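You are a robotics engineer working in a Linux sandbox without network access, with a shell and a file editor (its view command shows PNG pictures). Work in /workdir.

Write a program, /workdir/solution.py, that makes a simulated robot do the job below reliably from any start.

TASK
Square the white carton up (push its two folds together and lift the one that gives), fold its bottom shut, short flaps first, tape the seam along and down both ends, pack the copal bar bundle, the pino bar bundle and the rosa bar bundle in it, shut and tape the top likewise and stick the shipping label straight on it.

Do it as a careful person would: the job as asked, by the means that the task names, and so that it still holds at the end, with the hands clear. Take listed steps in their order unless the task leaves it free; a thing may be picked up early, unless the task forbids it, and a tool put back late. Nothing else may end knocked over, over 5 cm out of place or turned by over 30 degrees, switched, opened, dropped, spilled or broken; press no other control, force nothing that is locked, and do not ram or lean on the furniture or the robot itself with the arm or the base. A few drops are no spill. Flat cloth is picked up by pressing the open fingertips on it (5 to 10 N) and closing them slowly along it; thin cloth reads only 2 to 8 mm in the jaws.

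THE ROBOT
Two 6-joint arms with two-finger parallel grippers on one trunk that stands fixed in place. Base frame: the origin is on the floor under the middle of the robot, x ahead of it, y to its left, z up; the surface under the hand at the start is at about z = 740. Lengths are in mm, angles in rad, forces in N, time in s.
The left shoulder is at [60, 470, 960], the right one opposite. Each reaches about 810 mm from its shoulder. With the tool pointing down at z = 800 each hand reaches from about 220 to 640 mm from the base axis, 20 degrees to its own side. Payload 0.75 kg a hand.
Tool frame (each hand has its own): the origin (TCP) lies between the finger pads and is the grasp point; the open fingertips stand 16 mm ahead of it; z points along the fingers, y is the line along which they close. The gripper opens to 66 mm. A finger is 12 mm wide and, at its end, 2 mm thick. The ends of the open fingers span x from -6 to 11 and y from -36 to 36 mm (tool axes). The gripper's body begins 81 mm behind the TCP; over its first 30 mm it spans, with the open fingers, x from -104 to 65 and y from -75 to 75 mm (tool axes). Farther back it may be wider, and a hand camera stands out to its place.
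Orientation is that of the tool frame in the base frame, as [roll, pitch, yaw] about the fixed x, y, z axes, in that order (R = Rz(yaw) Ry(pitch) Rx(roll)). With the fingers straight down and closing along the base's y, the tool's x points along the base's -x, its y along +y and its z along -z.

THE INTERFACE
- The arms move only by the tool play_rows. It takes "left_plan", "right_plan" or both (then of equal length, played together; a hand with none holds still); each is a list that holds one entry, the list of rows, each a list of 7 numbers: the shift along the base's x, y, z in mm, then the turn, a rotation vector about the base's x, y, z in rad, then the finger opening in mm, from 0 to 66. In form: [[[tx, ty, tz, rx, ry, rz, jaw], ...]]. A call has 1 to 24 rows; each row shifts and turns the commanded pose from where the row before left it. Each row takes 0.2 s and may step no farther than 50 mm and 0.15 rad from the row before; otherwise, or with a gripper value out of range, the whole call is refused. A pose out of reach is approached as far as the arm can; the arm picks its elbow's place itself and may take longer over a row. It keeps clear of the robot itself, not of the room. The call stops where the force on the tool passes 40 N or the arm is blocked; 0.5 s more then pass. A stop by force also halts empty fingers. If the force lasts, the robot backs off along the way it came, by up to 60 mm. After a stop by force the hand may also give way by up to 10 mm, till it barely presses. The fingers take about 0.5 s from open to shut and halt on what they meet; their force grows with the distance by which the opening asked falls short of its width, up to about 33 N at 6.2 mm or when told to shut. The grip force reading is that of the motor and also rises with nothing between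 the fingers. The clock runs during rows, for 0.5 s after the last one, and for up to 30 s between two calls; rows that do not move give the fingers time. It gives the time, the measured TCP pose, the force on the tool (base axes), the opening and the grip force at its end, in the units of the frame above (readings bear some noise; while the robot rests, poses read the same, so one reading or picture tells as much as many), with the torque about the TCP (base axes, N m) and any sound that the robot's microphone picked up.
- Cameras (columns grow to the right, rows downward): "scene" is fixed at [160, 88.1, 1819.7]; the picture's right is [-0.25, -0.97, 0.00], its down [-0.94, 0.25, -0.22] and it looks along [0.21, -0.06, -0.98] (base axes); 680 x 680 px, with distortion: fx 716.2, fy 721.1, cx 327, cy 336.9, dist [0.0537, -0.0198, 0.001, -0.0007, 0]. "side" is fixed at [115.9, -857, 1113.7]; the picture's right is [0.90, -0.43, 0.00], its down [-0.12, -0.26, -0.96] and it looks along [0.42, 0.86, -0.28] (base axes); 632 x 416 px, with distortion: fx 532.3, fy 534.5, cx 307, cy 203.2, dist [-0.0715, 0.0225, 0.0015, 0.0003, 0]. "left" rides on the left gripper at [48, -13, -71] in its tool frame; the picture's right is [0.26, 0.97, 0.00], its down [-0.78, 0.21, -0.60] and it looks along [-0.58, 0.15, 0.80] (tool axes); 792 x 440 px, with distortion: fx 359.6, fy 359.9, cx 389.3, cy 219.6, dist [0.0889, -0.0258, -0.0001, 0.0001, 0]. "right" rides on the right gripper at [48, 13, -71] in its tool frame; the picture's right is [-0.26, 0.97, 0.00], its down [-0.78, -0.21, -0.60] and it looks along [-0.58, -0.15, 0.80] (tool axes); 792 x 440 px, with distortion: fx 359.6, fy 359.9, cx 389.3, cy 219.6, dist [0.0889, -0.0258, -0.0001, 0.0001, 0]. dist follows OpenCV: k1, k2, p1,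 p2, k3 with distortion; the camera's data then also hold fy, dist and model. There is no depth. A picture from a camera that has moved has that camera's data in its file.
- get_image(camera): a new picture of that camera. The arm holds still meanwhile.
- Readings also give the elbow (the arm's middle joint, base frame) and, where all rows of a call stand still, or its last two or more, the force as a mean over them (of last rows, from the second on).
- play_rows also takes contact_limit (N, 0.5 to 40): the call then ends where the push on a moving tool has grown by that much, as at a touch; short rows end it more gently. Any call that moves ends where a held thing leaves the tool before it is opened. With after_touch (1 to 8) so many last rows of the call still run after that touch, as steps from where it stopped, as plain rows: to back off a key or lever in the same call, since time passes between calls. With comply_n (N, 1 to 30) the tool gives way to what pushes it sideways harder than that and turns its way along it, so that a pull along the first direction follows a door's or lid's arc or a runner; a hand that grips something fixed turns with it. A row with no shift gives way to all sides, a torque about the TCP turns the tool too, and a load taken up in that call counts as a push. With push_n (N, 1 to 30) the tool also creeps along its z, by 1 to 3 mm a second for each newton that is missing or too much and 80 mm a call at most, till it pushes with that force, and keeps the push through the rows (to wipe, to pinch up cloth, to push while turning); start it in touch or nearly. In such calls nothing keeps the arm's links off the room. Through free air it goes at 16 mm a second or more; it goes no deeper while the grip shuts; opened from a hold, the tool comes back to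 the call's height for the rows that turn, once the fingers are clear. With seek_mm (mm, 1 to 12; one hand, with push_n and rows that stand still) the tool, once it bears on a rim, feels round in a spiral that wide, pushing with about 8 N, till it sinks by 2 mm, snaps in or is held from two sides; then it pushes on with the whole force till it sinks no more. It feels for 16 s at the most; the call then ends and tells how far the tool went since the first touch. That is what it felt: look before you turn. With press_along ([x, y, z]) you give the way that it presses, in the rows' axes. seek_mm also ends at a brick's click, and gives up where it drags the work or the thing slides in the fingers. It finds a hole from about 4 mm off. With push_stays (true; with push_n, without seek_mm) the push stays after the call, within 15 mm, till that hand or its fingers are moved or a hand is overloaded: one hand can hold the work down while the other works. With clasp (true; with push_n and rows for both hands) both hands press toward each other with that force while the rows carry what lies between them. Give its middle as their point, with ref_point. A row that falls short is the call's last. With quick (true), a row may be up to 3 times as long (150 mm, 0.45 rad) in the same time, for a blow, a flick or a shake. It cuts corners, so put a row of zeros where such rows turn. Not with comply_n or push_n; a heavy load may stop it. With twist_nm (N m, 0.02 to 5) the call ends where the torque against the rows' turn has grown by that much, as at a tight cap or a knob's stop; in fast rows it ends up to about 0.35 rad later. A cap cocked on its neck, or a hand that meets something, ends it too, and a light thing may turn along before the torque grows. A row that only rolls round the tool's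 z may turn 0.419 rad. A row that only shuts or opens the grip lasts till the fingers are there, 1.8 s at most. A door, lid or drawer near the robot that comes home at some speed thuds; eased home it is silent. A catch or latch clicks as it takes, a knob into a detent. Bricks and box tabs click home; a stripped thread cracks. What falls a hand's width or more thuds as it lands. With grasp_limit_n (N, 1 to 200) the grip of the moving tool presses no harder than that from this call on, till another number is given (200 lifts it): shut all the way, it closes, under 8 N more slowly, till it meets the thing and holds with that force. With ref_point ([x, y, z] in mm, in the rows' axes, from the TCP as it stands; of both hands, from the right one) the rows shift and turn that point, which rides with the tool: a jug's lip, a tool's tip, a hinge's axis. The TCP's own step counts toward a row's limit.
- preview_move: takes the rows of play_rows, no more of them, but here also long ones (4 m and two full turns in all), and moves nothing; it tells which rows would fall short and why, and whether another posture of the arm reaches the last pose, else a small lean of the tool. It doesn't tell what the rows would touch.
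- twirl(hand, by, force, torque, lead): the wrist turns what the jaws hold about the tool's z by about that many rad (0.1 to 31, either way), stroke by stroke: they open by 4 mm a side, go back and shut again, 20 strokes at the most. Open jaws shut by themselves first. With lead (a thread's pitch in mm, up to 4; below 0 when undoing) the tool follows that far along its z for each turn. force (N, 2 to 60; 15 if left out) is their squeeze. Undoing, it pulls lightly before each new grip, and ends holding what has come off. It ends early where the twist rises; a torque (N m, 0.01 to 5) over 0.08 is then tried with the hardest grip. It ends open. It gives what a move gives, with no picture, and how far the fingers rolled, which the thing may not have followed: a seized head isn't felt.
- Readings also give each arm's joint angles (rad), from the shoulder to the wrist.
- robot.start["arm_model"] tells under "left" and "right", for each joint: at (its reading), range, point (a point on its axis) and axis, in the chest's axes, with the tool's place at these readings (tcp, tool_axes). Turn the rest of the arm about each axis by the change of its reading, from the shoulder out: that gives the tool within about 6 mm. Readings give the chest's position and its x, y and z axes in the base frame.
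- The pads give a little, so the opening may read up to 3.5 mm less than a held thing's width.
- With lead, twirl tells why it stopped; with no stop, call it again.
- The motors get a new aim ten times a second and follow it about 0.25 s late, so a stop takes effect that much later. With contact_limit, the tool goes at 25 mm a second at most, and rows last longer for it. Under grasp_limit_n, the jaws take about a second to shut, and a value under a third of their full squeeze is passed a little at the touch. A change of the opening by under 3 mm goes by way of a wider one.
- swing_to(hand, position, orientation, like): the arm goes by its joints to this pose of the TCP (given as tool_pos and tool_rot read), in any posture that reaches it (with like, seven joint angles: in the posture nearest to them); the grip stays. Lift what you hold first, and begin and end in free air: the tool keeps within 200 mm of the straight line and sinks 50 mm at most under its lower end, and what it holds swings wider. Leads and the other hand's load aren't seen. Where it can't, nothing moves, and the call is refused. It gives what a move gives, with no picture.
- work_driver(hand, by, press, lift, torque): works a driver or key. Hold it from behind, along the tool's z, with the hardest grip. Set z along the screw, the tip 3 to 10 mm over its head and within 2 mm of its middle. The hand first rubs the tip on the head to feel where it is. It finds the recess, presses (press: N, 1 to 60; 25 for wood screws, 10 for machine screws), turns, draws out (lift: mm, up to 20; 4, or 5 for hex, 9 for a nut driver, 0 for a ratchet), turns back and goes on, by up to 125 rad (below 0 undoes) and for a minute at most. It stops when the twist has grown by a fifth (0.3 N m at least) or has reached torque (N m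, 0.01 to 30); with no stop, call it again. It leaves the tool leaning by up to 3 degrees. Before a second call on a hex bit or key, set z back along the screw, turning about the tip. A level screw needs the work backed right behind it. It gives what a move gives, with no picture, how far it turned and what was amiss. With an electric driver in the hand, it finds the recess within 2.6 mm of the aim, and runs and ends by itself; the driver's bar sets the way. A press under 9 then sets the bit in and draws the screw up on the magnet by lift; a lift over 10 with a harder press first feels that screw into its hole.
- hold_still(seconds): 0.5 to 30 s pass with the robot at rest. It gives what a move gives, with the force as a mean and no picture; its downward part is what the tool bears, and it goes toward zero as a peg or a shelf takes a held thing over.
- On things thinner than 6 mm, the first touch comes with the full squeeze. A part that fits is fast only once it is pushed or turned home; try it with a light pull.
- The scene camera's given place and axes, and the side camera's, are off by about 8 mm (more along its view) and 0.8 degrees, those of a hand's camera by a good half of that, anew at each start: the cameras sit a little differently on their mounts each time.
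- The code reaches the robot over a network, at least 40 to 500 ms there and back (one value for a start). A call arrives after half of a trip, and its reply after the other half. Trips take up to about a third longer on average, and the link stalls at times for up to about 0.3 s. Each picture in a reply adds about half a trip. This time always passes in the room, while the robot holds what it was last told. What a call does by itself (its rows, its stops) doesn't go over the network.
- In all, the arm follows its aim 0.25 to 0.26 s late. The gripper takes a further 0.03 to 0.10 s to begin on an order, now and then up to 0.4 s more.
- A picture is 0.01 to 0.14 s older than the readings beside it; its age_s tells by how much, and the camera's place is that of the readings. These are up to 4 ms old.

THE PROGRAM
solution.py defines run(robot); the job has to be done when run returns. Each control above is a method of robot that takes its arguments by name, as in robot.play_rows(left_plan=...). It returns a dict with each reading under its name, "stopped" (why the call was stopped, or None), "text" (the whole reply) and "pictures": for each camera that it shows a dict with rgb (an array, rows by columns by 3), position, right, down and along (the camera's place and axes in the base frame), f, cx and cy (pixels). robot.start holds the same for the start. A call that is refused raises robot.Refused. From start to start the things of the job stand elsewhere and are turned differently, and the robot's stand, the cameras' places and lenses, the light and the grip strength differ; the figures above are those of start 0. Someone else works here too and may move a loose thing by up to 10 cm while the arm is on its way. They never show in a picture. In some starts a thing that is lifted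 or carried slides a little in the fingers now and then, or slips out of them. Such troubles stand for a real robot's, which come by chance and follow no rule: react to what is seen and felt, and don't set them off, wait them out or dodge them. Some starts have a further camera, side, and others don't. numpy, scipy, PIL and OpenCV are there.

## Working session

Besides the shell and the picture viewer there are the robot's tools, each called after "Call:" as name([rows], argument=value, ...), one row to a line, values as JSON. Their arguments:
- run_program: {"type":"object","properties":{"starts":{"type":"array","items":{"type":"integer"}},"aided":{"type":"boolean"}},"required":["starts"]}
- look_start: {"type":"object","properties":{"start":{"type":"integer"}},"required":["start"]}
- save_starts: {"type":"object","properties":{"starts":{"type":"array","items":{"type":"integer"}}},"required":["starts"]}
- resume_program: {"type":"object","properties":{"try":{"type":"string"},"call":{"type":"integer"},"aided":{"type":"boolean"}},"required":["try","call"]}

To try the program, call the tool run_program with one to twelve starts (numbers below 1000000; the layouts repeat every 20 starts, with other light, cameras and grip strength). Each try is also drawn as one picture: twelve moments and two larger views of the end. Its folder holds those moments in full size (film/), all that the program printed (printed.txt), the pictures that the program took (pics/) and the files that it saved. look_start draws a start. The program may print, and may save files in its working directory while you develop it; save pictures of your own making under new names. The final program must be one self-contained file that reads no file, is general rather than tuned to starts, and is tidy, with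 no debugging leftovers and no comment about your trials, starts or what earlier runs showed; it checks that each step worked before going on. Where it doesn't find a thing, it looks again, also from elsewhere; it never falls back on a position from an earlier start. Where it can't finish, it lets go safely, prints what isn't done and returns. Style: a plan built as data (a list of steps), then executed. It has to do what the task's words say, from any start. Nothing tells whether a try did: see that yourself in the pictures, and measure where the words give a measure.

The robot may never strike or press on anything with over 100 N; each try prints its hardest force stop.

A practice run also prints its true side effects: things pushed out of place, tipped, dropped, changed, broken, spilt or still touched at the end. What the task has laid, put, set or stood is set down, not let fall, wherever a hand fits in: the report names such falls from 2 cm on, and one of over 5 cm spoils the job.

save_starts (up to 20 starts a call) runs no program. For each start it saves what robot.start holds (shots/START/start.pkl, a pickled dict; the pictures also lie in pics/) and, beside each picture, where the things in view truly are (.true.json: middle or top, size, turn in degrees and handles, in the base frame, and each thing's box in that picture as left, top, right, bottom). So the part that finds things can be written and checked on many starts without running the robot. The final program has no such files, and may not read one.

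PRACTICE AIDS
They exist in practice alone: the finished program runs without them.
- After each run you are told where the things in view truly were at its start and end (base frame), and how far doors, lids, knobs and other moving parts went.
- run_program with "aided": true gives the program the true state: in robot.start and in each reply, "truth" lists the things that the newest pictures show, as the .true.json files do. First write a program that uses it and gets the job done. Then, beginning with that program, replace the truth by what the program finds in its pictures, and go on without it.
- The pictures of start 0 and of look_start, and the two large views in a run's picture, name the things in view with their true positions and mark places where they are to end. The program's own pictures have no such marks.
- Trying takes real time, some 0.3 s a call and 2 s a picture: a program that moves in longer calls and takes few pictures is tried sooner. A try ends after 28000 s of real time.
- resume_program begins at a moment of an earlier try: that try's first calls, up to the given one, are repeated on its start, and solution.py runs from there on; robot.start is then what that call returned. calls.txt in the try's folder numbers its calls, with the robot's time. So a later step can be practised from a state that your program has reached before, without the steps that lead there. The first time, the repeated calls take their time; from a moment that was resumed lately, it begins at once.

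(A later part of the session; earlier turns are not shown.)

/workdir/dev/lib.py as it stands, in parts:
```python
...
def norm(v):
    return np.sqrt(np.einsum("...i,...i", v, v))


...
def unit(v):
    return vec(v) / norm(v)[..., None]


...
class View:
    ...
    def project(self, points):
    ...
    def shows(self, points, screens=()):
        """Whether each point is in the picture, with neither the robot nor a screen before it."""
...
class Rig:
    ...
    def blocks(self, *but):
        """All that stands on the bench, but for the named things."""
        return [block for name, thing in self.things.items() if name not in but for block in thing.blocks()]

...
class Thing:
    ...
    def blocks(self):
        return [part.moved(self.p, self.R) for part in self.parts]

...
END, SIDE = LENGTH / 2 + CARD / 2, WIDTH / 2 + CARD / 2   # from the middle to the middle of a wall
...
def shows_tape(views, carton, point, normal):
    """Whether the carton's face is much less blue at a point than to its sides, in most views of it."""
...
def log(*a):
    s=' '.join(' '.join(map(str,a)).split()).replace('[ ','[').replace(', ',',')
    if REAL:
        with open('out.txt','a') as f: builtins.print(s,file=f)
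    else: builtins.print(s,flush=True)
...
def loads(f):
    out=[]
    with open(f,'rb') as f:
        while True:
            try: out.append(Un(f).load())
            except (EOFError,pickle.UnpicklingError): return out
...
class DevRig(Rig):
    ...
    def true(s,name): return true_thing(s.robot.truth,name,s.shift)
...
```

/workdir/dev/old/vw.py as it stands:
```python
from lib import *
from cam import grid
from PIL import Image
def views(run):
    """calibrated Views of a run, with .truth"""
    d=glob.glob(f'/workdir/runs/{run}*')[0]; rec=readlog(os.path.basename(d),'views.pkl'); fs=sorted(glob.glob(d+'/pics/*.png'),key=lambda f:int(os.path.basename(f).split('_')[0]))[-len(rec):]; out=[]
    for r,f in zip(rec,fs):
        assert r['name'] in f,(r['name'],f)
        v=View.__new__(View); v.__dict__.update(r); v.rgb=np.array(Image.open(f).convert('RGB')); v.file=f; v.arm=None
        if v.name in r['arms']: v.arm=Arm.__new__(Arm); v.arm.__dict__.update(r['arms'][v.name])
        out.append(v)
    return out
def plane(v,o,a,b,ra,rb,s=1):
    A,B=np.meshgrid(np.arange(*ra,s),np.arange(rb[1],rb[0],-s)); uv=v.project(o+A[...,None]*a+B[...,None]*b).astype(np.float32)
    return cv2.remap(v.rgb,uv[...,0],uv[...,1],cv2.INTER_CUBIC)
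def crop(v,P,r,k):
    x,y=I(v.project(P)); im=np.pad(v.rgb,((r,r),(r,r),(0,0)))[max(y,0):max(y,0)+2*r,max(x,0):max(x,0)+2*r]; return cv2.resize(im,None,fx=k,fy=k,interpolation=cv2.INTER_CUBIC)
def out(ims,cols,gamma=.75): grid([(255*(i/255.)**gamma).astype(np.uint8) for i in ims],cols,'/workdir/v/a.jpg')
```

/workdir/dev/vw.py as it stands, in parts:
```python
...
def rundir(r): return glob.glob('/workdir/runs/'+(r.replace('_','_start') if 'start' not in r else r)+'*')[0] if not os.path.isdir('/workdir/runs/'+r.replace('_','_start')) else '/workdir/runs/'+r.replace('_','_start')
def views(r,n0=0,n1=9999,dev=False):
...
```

```bash
cd /workdir/dev && ./p 064_start45
```

```text
04:14
--- 064_start45
=5 bring #80 144s [457 -221 -88]
=6 square_up #95 167s [389 -105 -87]
floors {'l': 1.6,'r': 1.3}
sc #120 [390 -122 -86] k0 z69 o91 f[0 0 0 0] s[8] moved[0 -18 1]
=7 stand_up #120 217s [389 -124 -86] k-0 z69 o92 f[0 0 1 0]
sc #126 [390 -122 -86] k0 z69 o91 f[0 0 0 0] s[8] moved[0 0 0]
sc #136 [374 -186 -21] k-89 z114 o87 f[2 -2 -2 0] s[7,2] moved[5 -5 6]
=8 bring #136 251s [375 -187 -20] k-90 z114 o88 f[0 -1 1 0]
sc #143 [373 -186 -20] k-89 z114 o87 f[1 0 0 -2] s[6,1] moved[-1 -1 1]
sc #153 [377 -154 -43] k-90 z114 o88 f[-2 -2 -1 -1] s[7,7] moved[9 -4 -1]
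=9 fold_short_flaps #153 287s [377 -155 -43] k-90 z114 o88 f[-1 0 1 -1]
sc #166 [376 -154 -43] k-90 z115 o88 f[1 80 1 90] s[7,7] moved[-1 0 0]
=10 fold_long_flaps #166 327s [376 -155 -43] k-90 z114 o88 f[-1 81 1 92]
sc #177 [382 -150 -53] k-87 z113 o92 f[90 90 90 90] s[8] moved[5 3 -11]
=11 take_gun #177 356s [379 -154 -53] k-90 z114 o91 f[90 90 90 92]
=12 tape_seam #188 385s [378 -154 -53] k-90 z114 o91 f[90 90 90 92]
plan tape the seam (8,-45,48) m1 r.reach[77]
grip gun #196 meant[46 0 -17]/49.0/0.0 seen[48 3 -20]/48.3/0.1 true[48 1 -20]/48.5/-0.5 s[6] w21.8 roller
heard #197 {'rip': 1}
heard #198 {'rip': 2}
heard #201 {'rip': 3}
heard #202 {'rip': 2}
heard #203 {'snap': 1}
=13 return_gun #205 433s [380 -151 -53] k-90 z114 o91 f[90 90 90 92]
=14 check_tape #213 452s
sc #221 [379 -149 -53] k-89 z115 o91 f[90 90 89 90] s[8] moved[-2 1 0]
=15 bring #221 470s
sc #230 [348 -109 -63] k-89 z115 o91 f[91 90 90 90] s[8] moved[-2 1 -1]
=16 turn_over #230 492s [348 -110 -63] k-90 z114 o91 f[90 90 90 92]
sc #238 [348 -108 -63] k-89 z115 o92 f[91 90 90 90] s[8] moved[-1 1 -1]
LOST carton #263 [1,2,3,0,0,0,1,1,1,1,0,1] [172 29 -42] k-72 z264 o91 f[90 90 90 91]
heard #270 {'thud': 1}
LOST carton #292 [1,4,2,3,2,0,4,2,2,2,0,4] [432 -4 -138] k90 z50 o91 f[5 1 1 1]
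sc #303 [432 -2 -138] k89 z52 o92 f[4 5 2 -1] s[8] moved[0 2 0]
sc #316 [336 -62 -61] k89 z51 o91 f[4 3 4 1] s[8] moved[7 2 1]
=17 bring #316 644s [335 -64 -62] k90 z50 o91 f[3 1 1 1]
=18 spread_long_flaps #316 644s
sc #327 [336 -62 -61] k89 z51 o91 f[-44 2 -50 0] s[8] moved[0 0 1]
=19 pack #327 676s [335 -63 -61] k90 z50 o91 f[-48 1 -49 1]
sc #347 [336 -61 -61] k89 z50 o91 f[-45 10 -53 3] s[8] moved[0 1 0] err[1 2 0 0 0 3 9 -3 2] BAD
=20 pack #347 710s
sc #366 [339 -59 -62] k89 z50 o91 f[-45 5 -52 3] s[8] moved[4 4 0]
=21 part_bundles #366 743s [337 -61 -61] k90 z50 o91 f[-48 1 -49 1]
sc #373 [343 -56 -61] k89 z50 o91 f[-44 11 -54 4] s[8] moved[4 3 1] err[2 2 0 0 0 4 10 -5 2] BAD
=22 pack #373 756s [341 -58 -61] k90 z50 o91 f[-48 1 -49 1]
sc #392 [342 -56 -61] k89 z50 o91 f[-45 5 -52 3] s[7,2] moved[2 2 0]
=23 bring #392 787s
sc #398 [343 -55 -61] k89 z49 o91 f[-45 10 -50 1] s[7,3] moved[0 1 0]
sc #407 [370 -155 -41] k90 z51 o92 f[-45 2 -48 3] s[8] moved[2 -5 1]
=24 fold_short_flaps #407 814s [370 -157 -41] k90 z50 o91 f[-48 1 -49 2]
sc #420 [369 -153 -40] k90 z51 o92 f[-45 81 -49 91] s[8] moved[-1 3 1]
=25 fold_long_flaps #420 854s [369 -154 -41] k90 z50 o91 f[-48 81 -49 92]
sc #431 [409 -118 -45] k90 z51 o92 f[90 90 90 90] s[2,9] moved[40 35 -5] err[0 2 1 0 0 109 2 16 -2] BAD
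=26 take_gun #431 882s [408 -120 -45] k90 z50 o92 f[-19 88 74 92]
=27 tape_seam #442 911s [406 -120 -45] k90 z50 o92 f[-20 88 75 92]
grip gun #450 meant[48 3 -20]/48.3/0.1 seen[46 3 -20]/48.1/-0.2 true[47 2 -19]/48.1/-1.3 s[6] w21.8 roller
=28 return_gun #459 960s [452 -30 -124] k90 z50 o92 f[-24 85 51 92]
=29 check_tape #467 979s [563 -83 -60] k90 z50 o92 f[-7 85 51 92]
sc #475 [563 -82 -60] k89 z51 o92 f[-7 83 87 91] s[0,8] moved[155 38 -15] err[0 1 1 0 0 0 -2 36 -1] BAD
!! Could not check the tape on the top: the tape has gaps.
sc #484 [564 -82 -60] k89 z51 o92 f[-5 84 48 90] s[8] moved[1 0 0]
=23 bring #484 1013s
plan slide the carton (33,25) m-57 r.reach[0]
!! Could not place the carton to shut its top: there is no room to slide the carton.
sc #493 [564 -82 -60] k89 z51 o92 f[-5 84 48 90] s[8] moved[0 0 0]
=23 bring #493 1030s
plan slide the carton (33,25) m-57 r.reach[0]
!! Could not place the carton to shut its top: there is no room to slide the carton.
sc #502 [564 -82 -60] k89 z51 o92 f[-4 84 48 90] s[8] moved[0 0 0]
!! Not done: place the carton to shut its top; fold the short top flaps; fold the long top flaps; take the tape gun for the top; tape the top; lay the tape gun back after
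END [563 -83 -60] k90 z50 o92 f[-7 85 51 92] low [90 90 90 90] copal[-2 -47 8]/0/0 pino[-1 46 8]/0/0 rosa[1 0 8]/-1/0 label[-88 123 75]/54/0
END #502 1047s real 1710 cpu 67
```

```bash
cd /workdir/dev && export OMP_NUM_THREADS=1 && cat cl.py vw.py; python3 cl.py 064_44 236 243; echo; python3 cl.py 064_45 238 246; echo; python3 cl.py 064_41 278 285
```

```text
# cl.py RUN_start n0 n1 : hands in the box frame (u,n,z) per call
from vw import *
def show(r,n0,n1):
    d=rundir(r); g=loads(d+'/marks.pkl')[-1]['rig']
    for e in loads(d+'/log.pkl'):
        if n0<=e['n']<=n1:
            g.robot=Spy.__new__(Spy); g.robot.truth=e['truth']; c=g.true('carton') or g.carton; foot,u,n=c.axes; F=vec(u,n,Z); rows=[len(v[0]) for k,v in e['args'].items() if 'plan' in k]
            log(e['n'],e['control'][:4],rows,cstr(c),*[f"| {a.name[0]} {I(F@(a.tip-foot))} lag{I(F@(a.goal[0]-a.pose[0]))} F{I(F@a.force)} w{a.width:.0f}"+(f' q{np.round(a.read,2).tolist()}' if 'q' in os.environ else '') for a in e['arms'] if a.name[0] in os.environ.get('A','lr')],e['heard'],e['text'][:0])
a=sys.argv[1:]
for r,n0,n1 in zip(a[::3],a[1::3],a[2::3]): show(r,int(n0),int(n1))
#!/usr/bin/env python3
# vw.py RUN_start n0 n1 [size] [thing] [o=overlay believed|t=true] [r=radius]  -> v/a.jpg ; crops about the thing
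import os; os.environ['OMP_NUM_THREADS']='1'
import lib; from lib import *
from PIL import Image; import sys, cam
def rundir(r): return glob.glob('/workdir/runs/'+(r.replace('_','_start') if 'start' not in r else r)+'*')[0] if not os.path.isdir('/workdir/runs/'+r.replace('_','_start')) else '/workdir/runs/'+r.replace('_','_start')
def views(r,n0=0,n1=9999,dev=False):
    d=rundir(r); rec=loads(d+'/views.pkl'); fs=[f for f in sorted(glob.glob(d+'/pics/*.png'),key=lambda f:int(os.path.basename(f).split('_')[0]))][-len(rec):]
    g=loads(d+'/marks.pkl')[-1]['rig']; out=[]
    for x,f in zip(rec,fs):
        v=x['view']
        if n0<=v.n<=n1:
            assert v.name in f,(v.name,f)
            v.rgb=np.array(Image.open(f).convert('RGB')); v.truth,v.things,v.shift,v.file=x['truth'],x['things'],x['shift'],f
            v.true=lambda name,v=v:true_thing(v.truth,name,v.shift)
            x['view']=None
            yield v.develop(g.whites[v.name]) if dev else v
def crop(v,p,r=170,size=400,things=(),pts=(),tag=''):
    c=v.project(vec(p)); k=size/(2*r*v.K[0,0]/norm(p-v.p)); M=vec([k,0,size/2-k*c[0]],[0,k,size/2-k*c[1]])
    im=cv2.warpAffine(v.rgb,M,(size,size),flags=cv2.INTER_CUBIC); f=lambda P:np.rint(v.project(P)@M[:,:2].T+M[:,2]).astype(int)
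    for th,col in zip(things,((0,255,0),(255,0,255))):
        for b in th.blocks():
            o=vec(b.outline((v.p-b.p)@b.R))
            for q in f(b.p+o[:,:3]@b.R.T) if len(o) else (): cv2.circle(im,tuple(map(int,q)),0,col,-1)
    for P,col in pts: cv2.circle(im,tuple(map(int,f(vec(P)))),2,col,-1)
    cv2.putText(im,f'{tag} {v.n} {v.name}',(4,14),0,0.45,(255,255,0),1); return im
def sheet(ims,cols=4): cam.grid(ims,cols,'/workdir/v/a.jpg')
if __name__=='__main__':
    a=sys.argv[1:]; opt=dict(x.split('=') for x in a if '=' in x); a=[x for x in a if '=' not in x]; ims=[]; name=opt.get('n','carton')
    for r,n0,n1 in zip(a[::3],a[1::3],a[2::3]):
        for v in views(r,int(n0),int(n1)):
            if v.name in opt.get('c',v.name):
                t=v.true(name) or v.things[name]
                ims.append(crop(v,t.p+Z*float(opt.get('z',30)),float(opt.get('r',170)),int(opt.get('s',380)),[dict(t=t,b=v.things[name])[k] for k in opt.get('o','')],tag=r))
    sheet(ims,int(opt.get('cols',4)))
237 play [1,1] [352 -110 -62] k-90 z114 o91 f[90 90 90 91] | l [0 0 201] lag[-1 0 -3] F[4 0 0] w0 | r [134 -69 61] lag[-1 0 -1] F[0 0 1] w26
238 play [18,18] [356 -105 -71] k-90 z114 o91 f[90 90 90 91] | l [0 -1 168] lag[3 -5 -2] F[-9 1 22] w0 | r [105 -55 23] lag[-8 -5 -3] F[14 4 -1] w0
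239 play [9] [354 -96 -74] k-90 z114 o91 f[90 90 90 91] | l [-141 39 278] lag[-2 -1 -2] F[3 2 0] w0 | r [106 -55 24] lag[2 -1 -4] F[0 2 -2] w0
240 play [24] [354 -96 -74] k-90 z114 o91 f[90 90 90 91] | l [-142 38 277] lag[0 -1 -1] F[4 1 0] w0 | r [87 -86 176] lag[27 104 -35] F[-1 -1 -1] w0
241 play [17] [354 -96 -74] k-90 z114 o91 f[90 90 90 91] | l [-143 38 278] lag[1 -1 -2] F[2 0 -1] w0 | r [115 26 144] lag[-1 2 -2] F[0 -2 2] w0
242 play [7] [354 -96 -74] k-90 z114 o91 f[90 90 90 91] | l [-69 -49 216] lag[0 -2 -2] F[-5 0 -1] w44 | r [116 26 144] lag[-1 2 -2] F[1 -1 2] w0
243 hold [] [354 -96 -74] k-90 z114 o91 f[90 90 90 91] | l [-69 -49 216] lag[0 -2 -2] F[-5 -1 -1] w44 | r [116 26 144] lag[-1 2 -2] F[0 -1 1] w0

239 play [1,1] [348 -110 -63] k-90 z114 o91 f[90 90 90 92] | l [-2 1 200] lag[0 -1 -2] F[7 0 1] w0 | r [132 -67 61] lag[1 -1 -1] F[1 4 -2] w26
240 play [18,18] [355 -103 -74] k-90 z114 o91 f[90 90 90 92] | l [-1 0 167] lag[4 -9 -1] F[-9 2 25] w0 | r [107 -53 21] lag[-7 -4 -1] F[15 1 -2] w0
241 play [9] [349 53 -74] k-88 z221 o91 f[90 90 90 92] | l [1 -1 276] lag[0 -1 0] F[4 2 0] w0 | r [247 -97 22] lag[4 -1 -3] F[1 1 -2] w0
242 play [24] [348 55 -73] k-88 z221 o91 f[90 90 90 92] | l [1 0 276] lag[2 -1 0] F[3 0 -1] w0 | r [228 -132 177] lag[31 104 -32] F[1 -1 -2] w0
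243 play [17] [348 55 -72] k-88 z221 o91 f[90 90 90 92] | l [1 0 276] lag[3 -1 0] F[1 2 -2] w0 | r [257 -22 147] lag[3 1 -1] F[-1 -2 2] w0
244 play [7] [286 -27 -96] k-73 z164 o91 f[90 90 90 91] | l [14 0 216] lag[1 0 -2] F[-2 -1 -1] w0 | r [156 137 147] lag[2 2 -1] F[1 -2 2] w0
245 hold [] [287 -28 -95] k-73 z165 o91 f[90 90 90 91] | l [14 -1 216] lag[0 -1 -2] F[-3 -3 -1] w0 | r [156 136 147] lag[2 1 -1] F[1 -2 2] w0

279 play [1,1] [350 -112 -61] k-90 z114 o90 f[90 90 90 91] | l [1 -2 201] lag[-2 2 -2] F[-3 0 0] w0 | r [137 -66 62] lag[-2 -2 -2] F[1 3 -2] w26
280 play [18,18] [351 -112 -60] k-90 z114 o90 f[90 90 90 91] | l [0 -3 169] lag[-1 2 -3] F[-7 0 20] w0 | r [87 -67 23] lag[-3 -1 -3] F[7 1 0] w2
281 play [9] [348 -109 -60] k-90 z114 o90 f[90 90 90 91] | l [-136 75 277] lag[0 3 -1] F[4 0 0] w0 | r [87 -67 23] lag[1 -1 -3] F[1 2 -1] w2
282 play [24] [348 -113 -79] k18 z83 o90 f[0 0 0 20] | l [-160 30 276] lag[1 3 0] F[2 2 -1] w0 | r [86 -68 175] lag[12 107 -33] F[0 -1 -2] w2
283 play [17] [354 -115 -91] k88 z54 o90 f[0 0 0 18] | l [-164 -11 276] lag[1 3 0] F[2 1 -1] w0 | r [85 66 147] lag[-3 -2 -4] F[1 -3 4] w2
284 play [7] [354 -115 -91] k88 z54 o90 f[0 0 0 18] | l [-62 -72 215] lag[-2 1 -1] F[-4 -2 -1] w44 | r [85 66 147] lag[-3 -2 -3] F[0 -2 2] w2
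285 hold [] [354 -115 -91] k88 z53 o90 f[0 0 0 18] | l [-61 -72 215] lag[-2 1 -2] F[-4 -2 0] w44 | r [85 65 147] lag[-3 -2 -3] F[1 0 1] w2
```

```bash
cd /workdir/dev && export OMP_NUM_THREADS=1 && cat > lo.py <<'E'
from vw import *
a=sys.argv[1:]
for r,n0,n1 in zip(a[::3],a[1::3],a[2::3]):
    last=None
    for e in loads(rundir(r)+'/log.pkl'):
        if int(n0)<=e['n']<=int(n1):
            T=e['truth']; s=[(T[f'{s} top flap']['now'] if T[f'{s} top flap']['n']==e['n'] else '?') for s in('front','right','back','left')]
            if s!=last: log(r,e['n'],s)
            last=s
E
python3 lo.py 064_44 150 240 064_44 279 283 064_45 195 242 064_41 240 282
```

```text
064_44 150 [5.2,0.1,0.1,'?']
064_44 156 ['?',0.1,0.1,-0.0]
064_44 157 ['?',0.1,'?',-0.0]
064_44 158 [5.8,0.1,'?',-0.0]
064_44 160 [5.6,0.1,'?',-0.0]
064_44 162 [5.6,0.1,0.1,'?']
064_44 171 [3.3,0.1,5.6,'?']
064_44 172 [3.1,0.1,5.7,'?']
064_44 173 [2.9,0.1,6.4,'?']
064_44 174 [2.9,0.1,6.3,'?']
064_44 175 [2.8,0.1,6.3,'?']
064_44 180 [2.8,0.1,'?','?']
064_44 197 ['?',0.1,6.2,'?']
064_44 198 ['?',0.1,6.3,'?']
064_44 199 ['?',0.1,4.9,'?']
064_44 200 ['?',0.1,4.0,'?']
064_44 201 ['?',0.1,0.9,'?']
064_44 202 ['?',0.1,0.4,'?']
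064_44 203 ['?',0.1,0.3,'?']
064_44 205 ['?',0.1,'?','?']
064_44 208 ['?',0.1,'?',-0.0]
064_44 220 [5.5,0.1,'?',-0.0]
064_44 221 ['?',0.1,'?',-0.0]
064_44 222 [5.5,0.1,'?',-0.0]
064_44 223 ['?',0.1,0.3,-0.0]
064_44 229 [5.5,'?',0.3,-0.0]
064_44 238 [5.9,'?',2.5,3.0]
064_44 239 [5.6,'?',1.3,1.7]
064_44 240 [5.5,'?',1.3,1.5]
064_44 280 [5.5,'?',1.3,1.5]
064_44 281 [6.3,'?',2.1,3.0]
064_44 282 [5.6,'?',1.4,1.7]
064_44 283 [5.6,'?',1.4,1.5]
064_45 197 ['?',-1.2,7.0,'?']
064_45 198 ['?',-1.2,7.6,'?']
064_45 199 ['?',-1.2,5.6,'?']
064_45 200 ['?',-1.2,5.3,'?']
064_45 201 ['?',-1.2,1.5,'?']
064_45 202 ['?',-1.2,0.9,'?']
064_45 203 ['?',-1.2,0.6,'?']
064_45 205 ['?',-1.1,0.6,'?']
064_45 206 ['?',-1.1,'?',0.7]
064_45 207 ['?',-1.1,0.6,'?']
064_45 208 ['?',-1.1,'?',0.7]
064_45 209 ['?',-1.1,0.6,'?']
064_45 214 ['?',-1.1,'?',0.7]
064_45 222 [5.7,-1.1,'?',0.7]
064_45 223 ['?',-1.1,0.6,0.7]
064_45 224 [5.5,-1.1,'?',0.7]
064_45 225 ['?',-1.1,0.6,0.7]
064_45 231 [5.5,'?',0.6,0.7]
064_45 240 [5.6,'?',2.8,3.1]
064_45 241 [5.5,-1.1,1.4,1.5]
064_45 242 [5.5,-1.1,1.4,1.4]
064_41 240 [-2.2,0.0,'?','?']
064_41 242 ['?',0.0,2.3,'?']
064_41 243 [-2.0,0.0,'?','?']
064_41 244 [-1.8,0.0,'?','?']
064_41 245 [-1.3,0.0,'?','?']
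064_41 246 [-1.0,0.0,'?','?']
064_41 251 [-1.0,0.0,'?',-0.0]
064_41 252 [-1.0,0.0,'?','?']
064_41 257 ['?',0.0,'?',-0.0]
064_41 263 ['?',0.0,1.1,-0.0]
064_41 264 [-0.9,0.0,'?',-0.0]
064_41 265 ['?',0.0,1.1,-0.0]
064_41 271 [-0.9,'?',1.1,-0.0]
064_41 280 [-0.4,'?',0.7,20.9]
064_41 282 [-0.1,0.0,-0.5,19.8]
```

```bash
cd /workdir/dev && export OMP_NUM_THREADS=1; python3 cl.py 064_41 409 416 064_45 420 427 064_45 166 173; python3 cl.py 064_40 79 88 064_40 106 118 064_41 112 117 064_41 154 159
```

```text
410 play [24,24] [370 -171 -47] k90 z50 o90 f[-47 80 -50 92] | l [-34 116 208] lag[-2 3 -1] F[-6 -1 0] w54 | r [-27 -150 228] lag[5 11 -30] F[1 0 2] w0
411 play [8,8] [370 -171 -47] k90 z50 o90 f[-47 80 -50 92] | l [-33 116 208] lag[-3 2 -1] F[-6 0 -1] w54 | r [-21 -141 199] lag[0 3 -1] F[0 1 2] w0
412 play [17,17] [363 -176 -55] k90 z50 o88 f[86 89 31 92] | l [-26 36 126] lag[-9 -30 -12] F[-2 11 11] w55 | r [-17 -20 105] lag[0 3 -1] F[1 -5 5] w0
413 play [8] [357 -177 -58] k90 z50 o88 f[87 89 56 92] | l [-27 26 114] lag[-7 -18 -10] F[10 5 12] w56 | r [-15 -15 104] lag[0 3 0] F[-1 -4 3] w0
414 play [5] [351 -178 -59] k90 z50 o88 f[44 88 56 92] | l [-27 26 113] lag[-6 -14 -9] F[8 4 12] w56 | r [8 -98 194] lag[-2 3 0] F[-1 3 -2] w0
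415 play [24] [350 -178 -59] k90 z50 o88 f[44 88 57 92] | l [-27 26 113] lag[-5 -13 -9] F[7 4 13] w56 | r [27 -155 285] lag[21 -25 30] F[-1 1 -2] w66
416 play [8] [350 -177 -59] k90 z50 o88 f[44 88 57 92] | l [-27 26 113] lag[-5 -13 -9] F[6 4 13] w56 | r [50 -181 316] lag[0 2 -1] F[-1 1 -3] w66
421 play [24,24] [369 -154 -41] k90 z50 o91 f[-48 81 -49 92] | l [-35 123 209] lag[1 -4 -3] F[-7 0 0] w54 | r [-32 -142 215] lag[10 4 -17] F[0 0 2] w0
422 play [4,4] [369 -154 -41] k90 z50 o91 f[-48 81 -49 92] | l [-35 123 209] lag[0 -4 -3] F[-5 0 -1] w54 | r [-25 -136 198] lag[3 -1 0] F[0 0 1] w0
423 play [18,18] [406 -133 -54] k90 z50 o92 f[2 89 81 92] | l [-37 -39 116] lag[0 -9 -2] F[3 4 6] w53 | r [-30 -73 100] lag[8 4 3] F[0 -6 2] w0
424 play [8] [415 -116 -44] k90 z50 o92 f[-12 88 73 92] | l [-36 -41 107] lag[-5 -19 -3] F[5 6 13] w52 | r [-32 -85 98] lag[4 3 5] F[2 -9 -1] w0
425 play [5] [409 -120 -45] k90 z50 o92 f[-18 88 74 92] | l [-37 -41 106] lag[-2 -13 -2] F[6 3 10] w53 | r [-21 -166 191] lag[3 0 2] F[0 4 -1] w0
426 play [24] [408 -120 -45] k90 z50 o92 f[-19 88 74 92] | l [-37 -41 106] lag[-1 -12 -2] F[5 3 10] w53 | r [-20 -233 289] lag[14 -23 26] F[0 1 -2] w66
427 play [6] [408 -120 -45] k90 z50 o92 f[-19 88 74 92] | l [-37 -41 105] lag[-2 -12 -2] F[5 3 9] w53 | r [-7 -255 313] lag[3 -1 1] F[1 1 -1] w66
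167 play [24,24] [376 -155 -43] k-90 z114 o88 f[-1 81 1 92] | l [-36 66 300] lag[3 -1 -3] F[-7 0 -2] w54 | r [-25 -111 298] lag[2 26 -12] F[-1 -3 0] w0
168 play [8,8] [376 -155 -43] k-90 z114 o88 f[-1 81 1 92] | l [-36 66 301] lag[3 -1 -4] F[-6 0 -1] w54 | r [-24 -82 288] lag[1 -2 -2] F[0 -3 -1] w0
169 play [16,16] [384 -154 -53] k-90 z114 o91 f[75 89 83 92] | l [-31 9 189] lag[-5 -20 -11] F[4 6 8] w54 | r [-20 -31 171] lag[-3 -2 -4] F[3 -2 9] w0
170 play [8] [382 -153 -53] k-90 z114 o91 f[90 90 90 92] | l [-34 1 170] lag[-2 -12 -3] F[8 3 11] w54 | r [-21 -30 167] lag[-1 -1 0] F[2 1 4] w0
171 play [5] [380 -154 -53] k-90 z114 o91 f[90 90 90 92] | l [-35 1 170] lag[-1 -10 -3] F[8 3 12] w54 | r [-5 -115 254] lag[0 -2 3] F[0 3 0] w0
172 play [24] [379 -154 -53] k-90 z114 o91 f[90 90 90 92] | l [-35 1 170] lag[0 -9 -3] F[6 2 11] w54 | r [16 -184 304] lag[10 -19 12] F[0 1 -2] w66
173 play [6] [379 -154 -53] k-90 z114 o91 f[90 90 90 92] | l [-35 1 170] lag[0 -9 -3] F[5 2 11] w54 | r [26 -201 315] lag[1 -2 0] F[0 1 -2] w66
79 play [1,1] [372 -96 -89] | l [-118 -12 88] lag[2 -3 2] F[-1 -2 1] w0 | r [244 -17 93] lag[0 3 1] F[1 0 1] w0
80 play [6,6] [372 -96 -89] | l [-116 -12 6] lag[1 -3 -2] F[-2 -2 2] w0 | r [243 -16 3] lag[1 1 0] F[1 -2 2] w0
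81 play [1,1] [372 -96 -89] | l [-115 -11 5] lag[0 -3 -3] F[-2 -1 2] w0 | r [243 -14 1] lag[1 -1 0] F[1 -4 4] w0
82 play [1,1] [372 -96 -89] | l [-116 -11 3] lag[0 -3 -2] F[-2 -2 1] w0 | r [243 -14 1] lag[1 -1 -2] F[4 -11 13] w0
83 play [1] [372 -96 -89] | l [-115 -11 0] lag[0 -3 -1] F[-2 -1 2] w0 | r [243 -14 1] lag[1 -1 -2] F[5 -11 14] w0
84 play [1] [372 -96 -89] | l [-115 -11 0] lag[-1 -4 -2] F[-3 -1 2] w0 | r [243 -14 1] lag[1 -1 -2] F[5 -12 13] w0
85 play [1] [372 -96 -89] | l [-114 -11 0] lag[-1 -4 -3] F[-3 0 3] w0 | r [243 -14 1] lag[1 -1 -2] F[6 -12 14] w0
86 play [1] [372 -96 -89] | l [-114 -11 0] lag[-1 -4 -5] F[-5 -4 6] w0 | r [243 -14 1] lag[1 -1 -2] F[6 -12 15] w0
87 play [24,24] [370 -79 -88] | l [-93 -14 0] lag[3 2 0] F[-13 -1 4] w0 | r [242 -13 61] lag[-107 -1 70] F[15 -1 0] w0
88 play [15,15] [385 -64 -85] | l [-88 -15 0] lag[0 0 0] F[0 0 4] w0 | r [230 -13 128] lag[0 0 0] F[-1 2 0] w0
106 play [1,1] [387 -95 -84] | l [-116 -14 88] lag[1 0 2] F[0 1 1] w0 | r [244 -14 93] lag[0 0 1] F[0 -1 1] w0
107 play [6,6] [387 -95 -84] | l [-115 -12 5] lag[0 -2 -1] F[-2 -1 1] w0 | r [242 -10 15] lag[3 -4 -13] F[-1 -9 21] w0
108 play [1,1] [387 -95 -84] | l [-115 -12 4] lag[0 -2 -1] F[-3 -2 2] w0 | r [242 -9 14] lag[3 -5 -14] F[-2 -9 24] w0
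109 play [1,1] [387 -95 -84] | l [-115 -12 3] lag[-1 -2 -2] F[-2 -1 2] w0 | r [241 -8 14] lag[3 -6 -15] F[-1 -11 26] w0
110 play [1] [387 -95 -84] | l [-115 -12 0] lag[-1 -2 -1] F[-2 -2 1] w0 | r [241 -7 14] lag[3 -7 -15] F[-2 -10 25] w0
111 play [1] [387 -95 -84] | l [-115 -12 0] lag[-1 -2 -2] F[-3 -2 4] w0 | r [241 -7 14] lag[3 -7 -15] F[-2 -11 25] w0
112 play [1] [387 -95 -84] | l [-114 -12 0] lag[-1 -2 -3] F[-5 -3 5] w0 | r [241 -7 14] lag[3 -7 -15] F[-3 -9 24] w0
113 play [1] [387 -95 -84] | l [-114 -12 -1] lag[-2 -3 -4] F[-6 -3 6] w0 | r [241 -7 14] lag[3 -7 -15] F[-1 -10 25] w0
114 play [24,24] [382 -104 -81] | l [-111 -11 3] lag[-5 8 -3] F[3 1 -2] w0 | r [204 -20 60] lag[-95 6 73] F[0 -2 -2] w0
115 play [16,16] [383 -104 -81] | l [-115 -6 2] lag[-1 2 -2] F[1 1 0] w0 | r [109 -22 122] lag[0 7 11] F[3 -2 1] w0
116 play [8] [383 -104 -81] | l [-237 3 166] lag[-1 -1 -2] F[3 3 -1] w0 | r [108 -20 122] lag[1 5 12] F[1 -3 0] w0
117 play [24] [383 -104 -81] | l [-238 3 166] lag[0 -1 -1] F[2 2 -1] w0 | r [9 -12 88] lag[81 -1 67] F[1 -2 1] w0
118 play [24] [383 -104 -81] | l [-239 3 166] lag[1 0 -2] F[3 1 -1] w0 | r [8 -11 89] lag[82 -2 66] F[1 -2 0] w0
113 play [1] [387 -123 -114] k-0 z69 o91 f[0 0 0 0] | l [-540 -320 302] lag[-1 3 2] F[0 3 1] w66 | r [102 -121 205] lag[2 -1 -2] F[0 1 0] w36
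114 play [24] [410 -123 -110] k-0 z69 o91 f[1 0 0 0] | l [-556 -299 302] lag[-1 4 2] F[0 1 1] w66 | r [50 -138 203] lag[61 2 83] F[-4 1 0] w0
115 play [17] [410 -123 -110] k-0 z69 o91 f[1 0 0 0] | l [-555 -299 302] lag[-1 4 2] F[-1 2 1] w66 | r [102 -129 292] lag[1 -2 0] F[0 -1 -2] w30
116 play [24,24] [410 -123 -110] k-0 z69 o91 f[1 0 0 0] | l [-198 -130 319] lag[122 -36 -4] F[-2 -4 -1] w66 | r [172 -140 310] lag[72 23 8] F[-1 0 -2] w66
117 play [9,9] [410 -123 -110] k-0 z69 o91 f[1 0 0 0] | l [-73 -165 317] lag[-2 0 -1] F[-3 -3 -1] w66 | r [248 -114 316] lag[1 0 -1] F[-1 1 -2] w66
155 play [1] [410 -123 -110] k-0 z69 o91 f[1 0 0 0] | l [-556 -297 302] lag[0 2 2] F[-1 2 1] w66 | r [103 -130 199] lag[0 0 0] F[-2 -1 1] w36
156 play [24] [392 -161 16] k-52 z126 o86 f[1 2 0 0] | l [112 657 302] lag[2 -1 2] F[2 0 0] w66 | r [-105 66 205] lag[-39 -44 87] F[2 1 4] w2
157 play [17] [382 -180 -21] k-90 z114 o86 f[1 -1 2 0] | l [-307 611 302] lag[2 0 2] F[0 1 0] w66 | r [-122 -40 297] lag[0 0 2] F[0 1 -2] w30
158 play [24,24] [382 -180 -21] k-90 z114 o86 f[1 -1 2 0] | l [-129 257 320] lag[-33 -122 -5] F[-3 2 -2] w66 | r [-109 -121 309] lag[7 -64 8] F[0 0 -3] w66
159 play [9,9] [382 -180 -21] k-90 z114 o86 f[1 -1 2 0] | l [-163 131 318] lag[1 3 -2] F[-3 2 -2] w66 | r [-101 -188 315] lag[-1 0 1] F[0 0 -2] w66
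```

```bash
cd /workdir/dev && ./vw.py 064_42 192 197 064_42 252 257 r=150 s=400 cols=3
```

```text
(no output)
```

View /workdir/v/a.jpg

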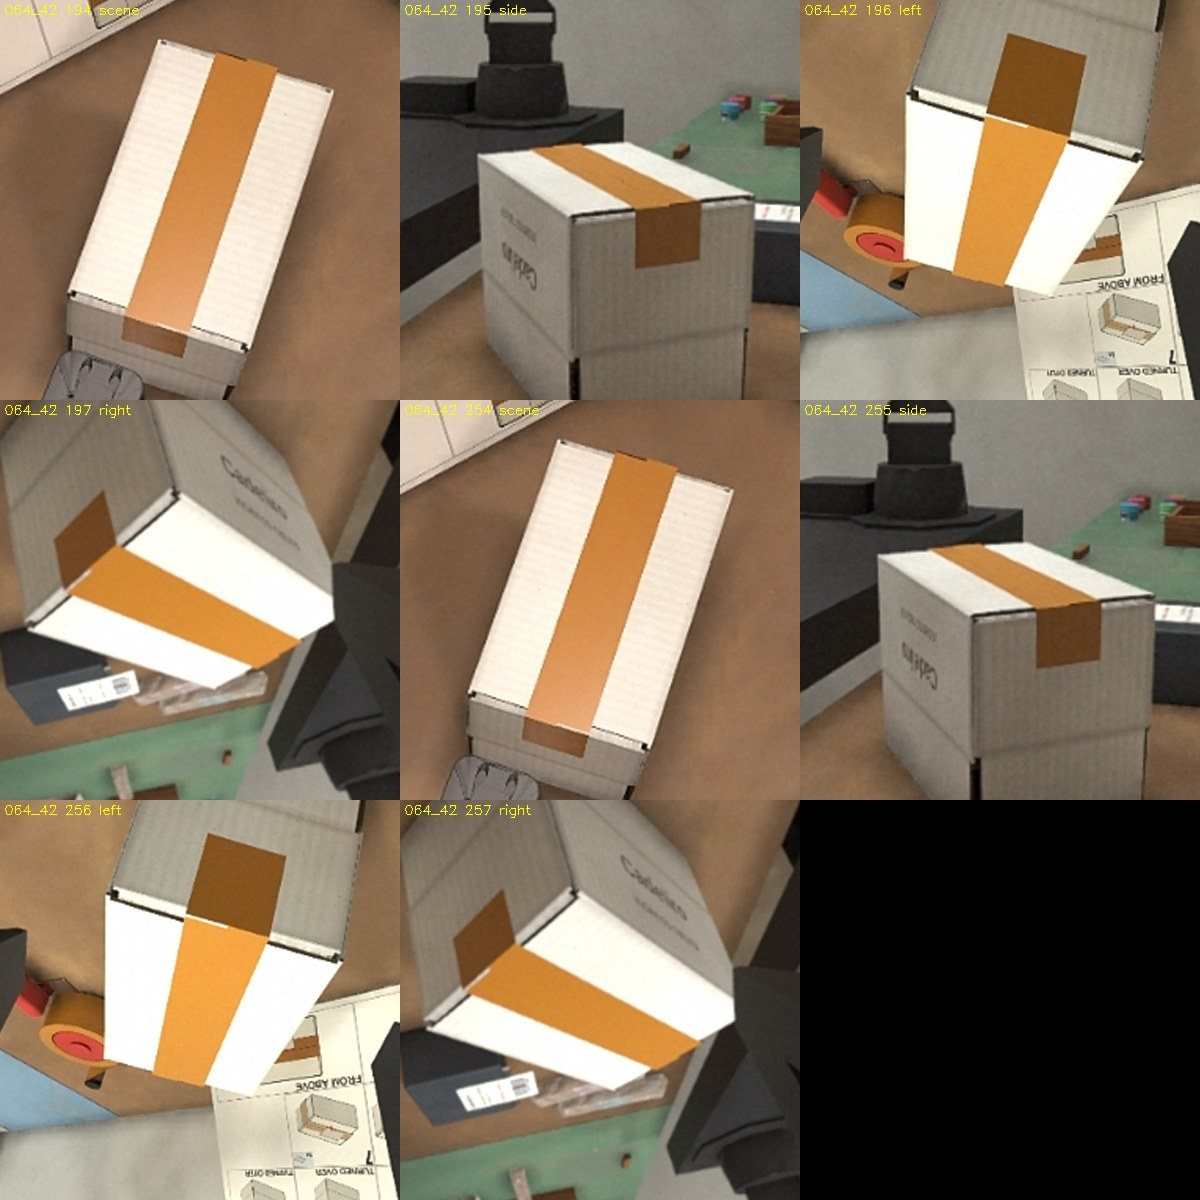

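```bash
cd /workdir/dev && cat > t1.py <<'E'
from vw import *
for r,n0,n1 in ('064_42',192,197),('064_42',252,257),('064_41',257,262),('064_41',492,497),('064_44',214,219),('064_45',214,221):
    V=list(views(r,n0,n1,True)); c=V[-1].true('carton'); foot,u,n=c.axes; lid=foot+Z*(c.rim+2)
    s=[''.join('#' if shows_tape(V,c,lid+out*(END+2)-Z*d,out) else '.' for d in range(2,70,4)) for out in (u,-u)]
    log(r,n0,s,''.join('#' if shows_tape(V,c,lid+u*a,Z) else '.' for a in range(-100,101,20)))
E
python3 t1.py; ls /workdir/v | head -50; ls /workdir/start0
```

```text
064_42 192 ['#########........','###############..'] ###########
064_42 252 ['#########........','###############..'] ###########
064_41 257 ['#########........','###############..'] ###########
064_41 492 ['##########....###','#################'] ###########
064_44 214 ['#########........','###############..'] ###########
064_45 214 ['#########........','###############..'] ###########
a.jpg
b.jpg
scenes0.jpg
scenes1.jpg
scenes2.jpg
pics
```

```bash
cd /workdir/dev && cat > t2.py <<'E'
from vw import *
best_=None; W,H=1500,1080
acc=np.zeros((H,W,3)); wt=np.zeros((H,W))
for v in views('064_45',34,502):
    if not v.arm: continue
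    b=v.things['leaflet'].blocks()[0]
    if norm(v.p-b.p)>330: continue
    yy,zz=np.meshgrid(np.linspace(210,-210,50),np.linspace(151,-151,36)); P=b.p+np.stack([0*yy,yy,zz],-1)@b.R.T
    s=v.shows(P,v.things['carton'].blocks()); q=(s*np.abs(unit(v.p-P)@b.R[:,0])/norm(v.p-P)**2).sum()
    if best_ is None or q>best_[0]: best_=(q,v,P)
q,v,P=best_; m=cv2.resize(v.project(P).astype('f4'),(W,H)); im=cv2.remap(v.rgb,m[...,0],m[...,1],cv2.INTER_LANCZOS4); Image.fromarray(im).save('/workdir/v/a.jpg'); log(v.file)
E
python3 t2.py; grep -il "leaflet" old/*.py old/*/*.py 2>/dev/null | head
```

```text
old/t2.py
old/src_v2/40_things.pyTraceback (most recent call last):
  File "/workdir/dev/t2.py", line 6, in <module>
    b=v.things['leaflet'].blocks()[0]
      ~~~~~~~~^^^^^^^^^^^
KeyError: 'leaflet'
```

View /workdir/v/a.jpg

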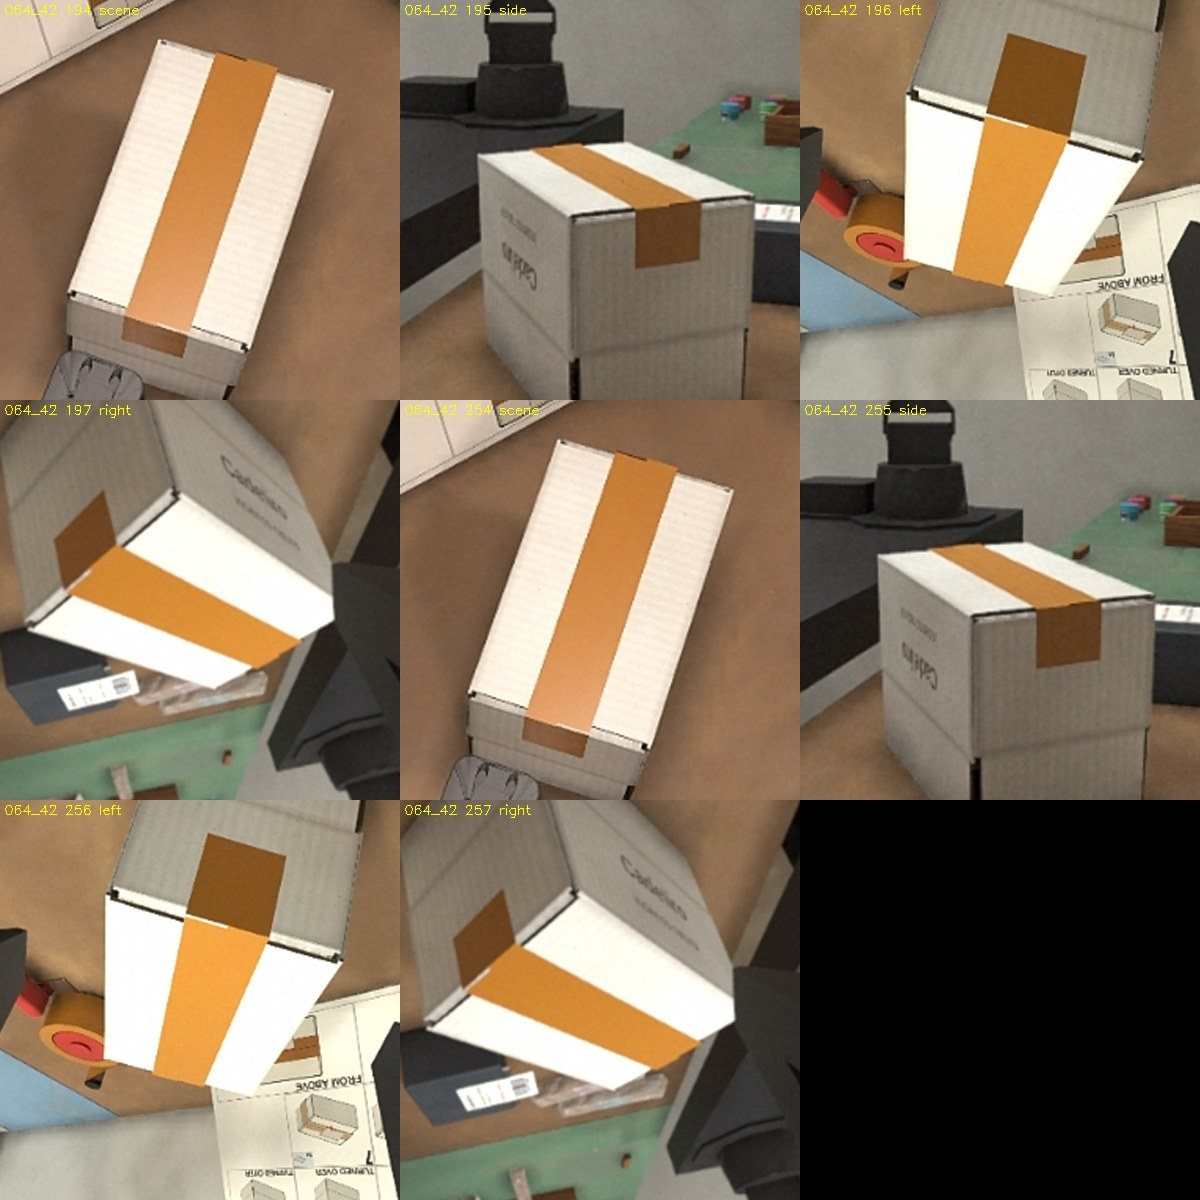

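```bash
cd /workdir/dev && sed -i "s/views('064_45',34,502)/views('064_45',40,502)/; s/W,H=1500,1080/W,H=1200,860/" t2.py && python3 t2.py
```

```text
/workdir/runs/064_start45/pics/298_right.png
```

View /workdir/v/a.jpg

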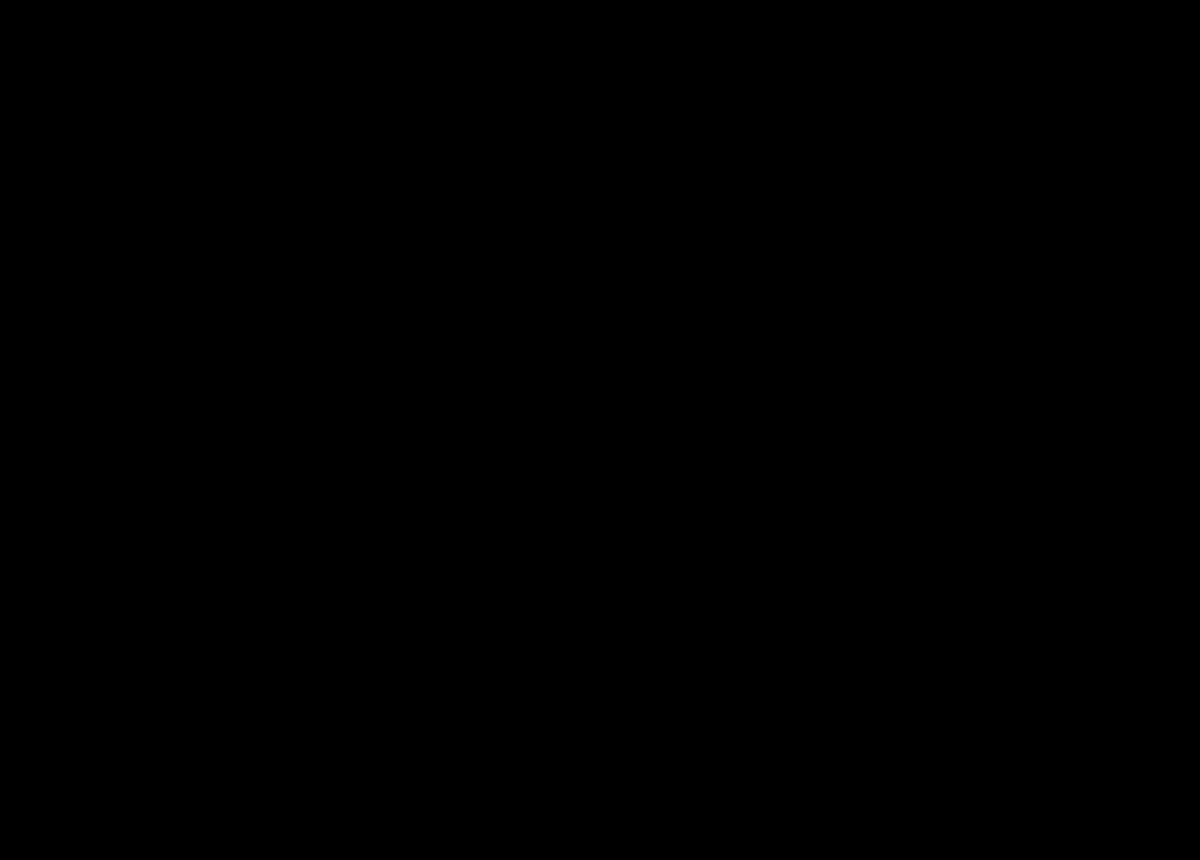

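```bash
cd /workdir/dev && sed -i "s/>330/>900/; s/views('064_45',40,502)/views('064_45',0,502)/; s/b=v.things\['leaflet'\]/b=G.things['leaflet']/; s/^best_=None;/G=loads(rundir('064_45')+'\/marks.pkl')[-1]['rig']; best_=None;/" t2.py && python3 t2.py
```

```text
Traceback (most recent call last):
  File "/workdir/dev/t2.py", line 9, in <module>
    s=v.shows(P,v.things['carton'].blocks()); q=(s*np.abs(unit(v.p-P)@b.R[:,0])/norm(v.p-P)**2).sum()
                ~~~~~~~~^^^^^^^^^^
KeyError: 'carton'
```

View /workdir/v/a.jpg

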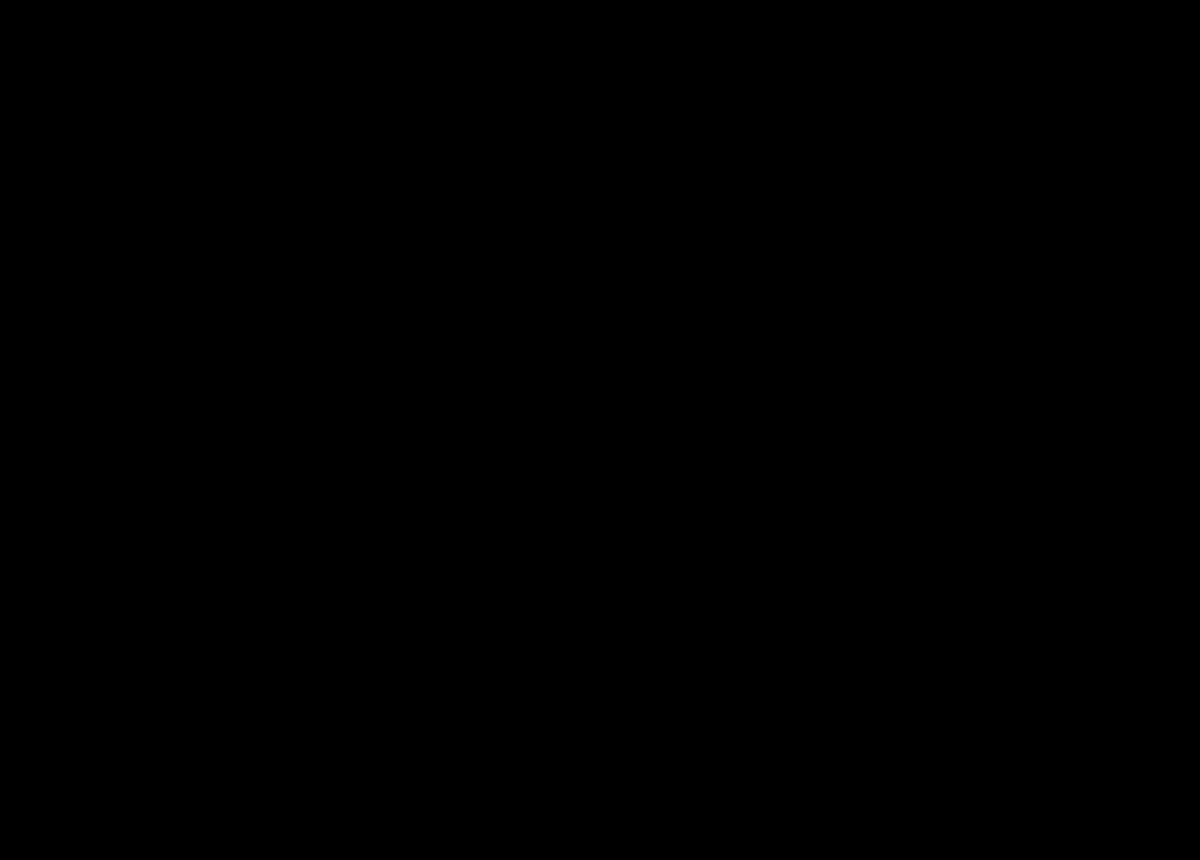

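```bash
cd /workdir/dev && sed -i "s/v.shows(P,v.things\['carton'\].blocks())/v.shows(P)/; s/,0,502/,0,80/" t2.py && python3 t2.py
```

```text
/workdir/runs/064_start45/pics/007_right.png
```

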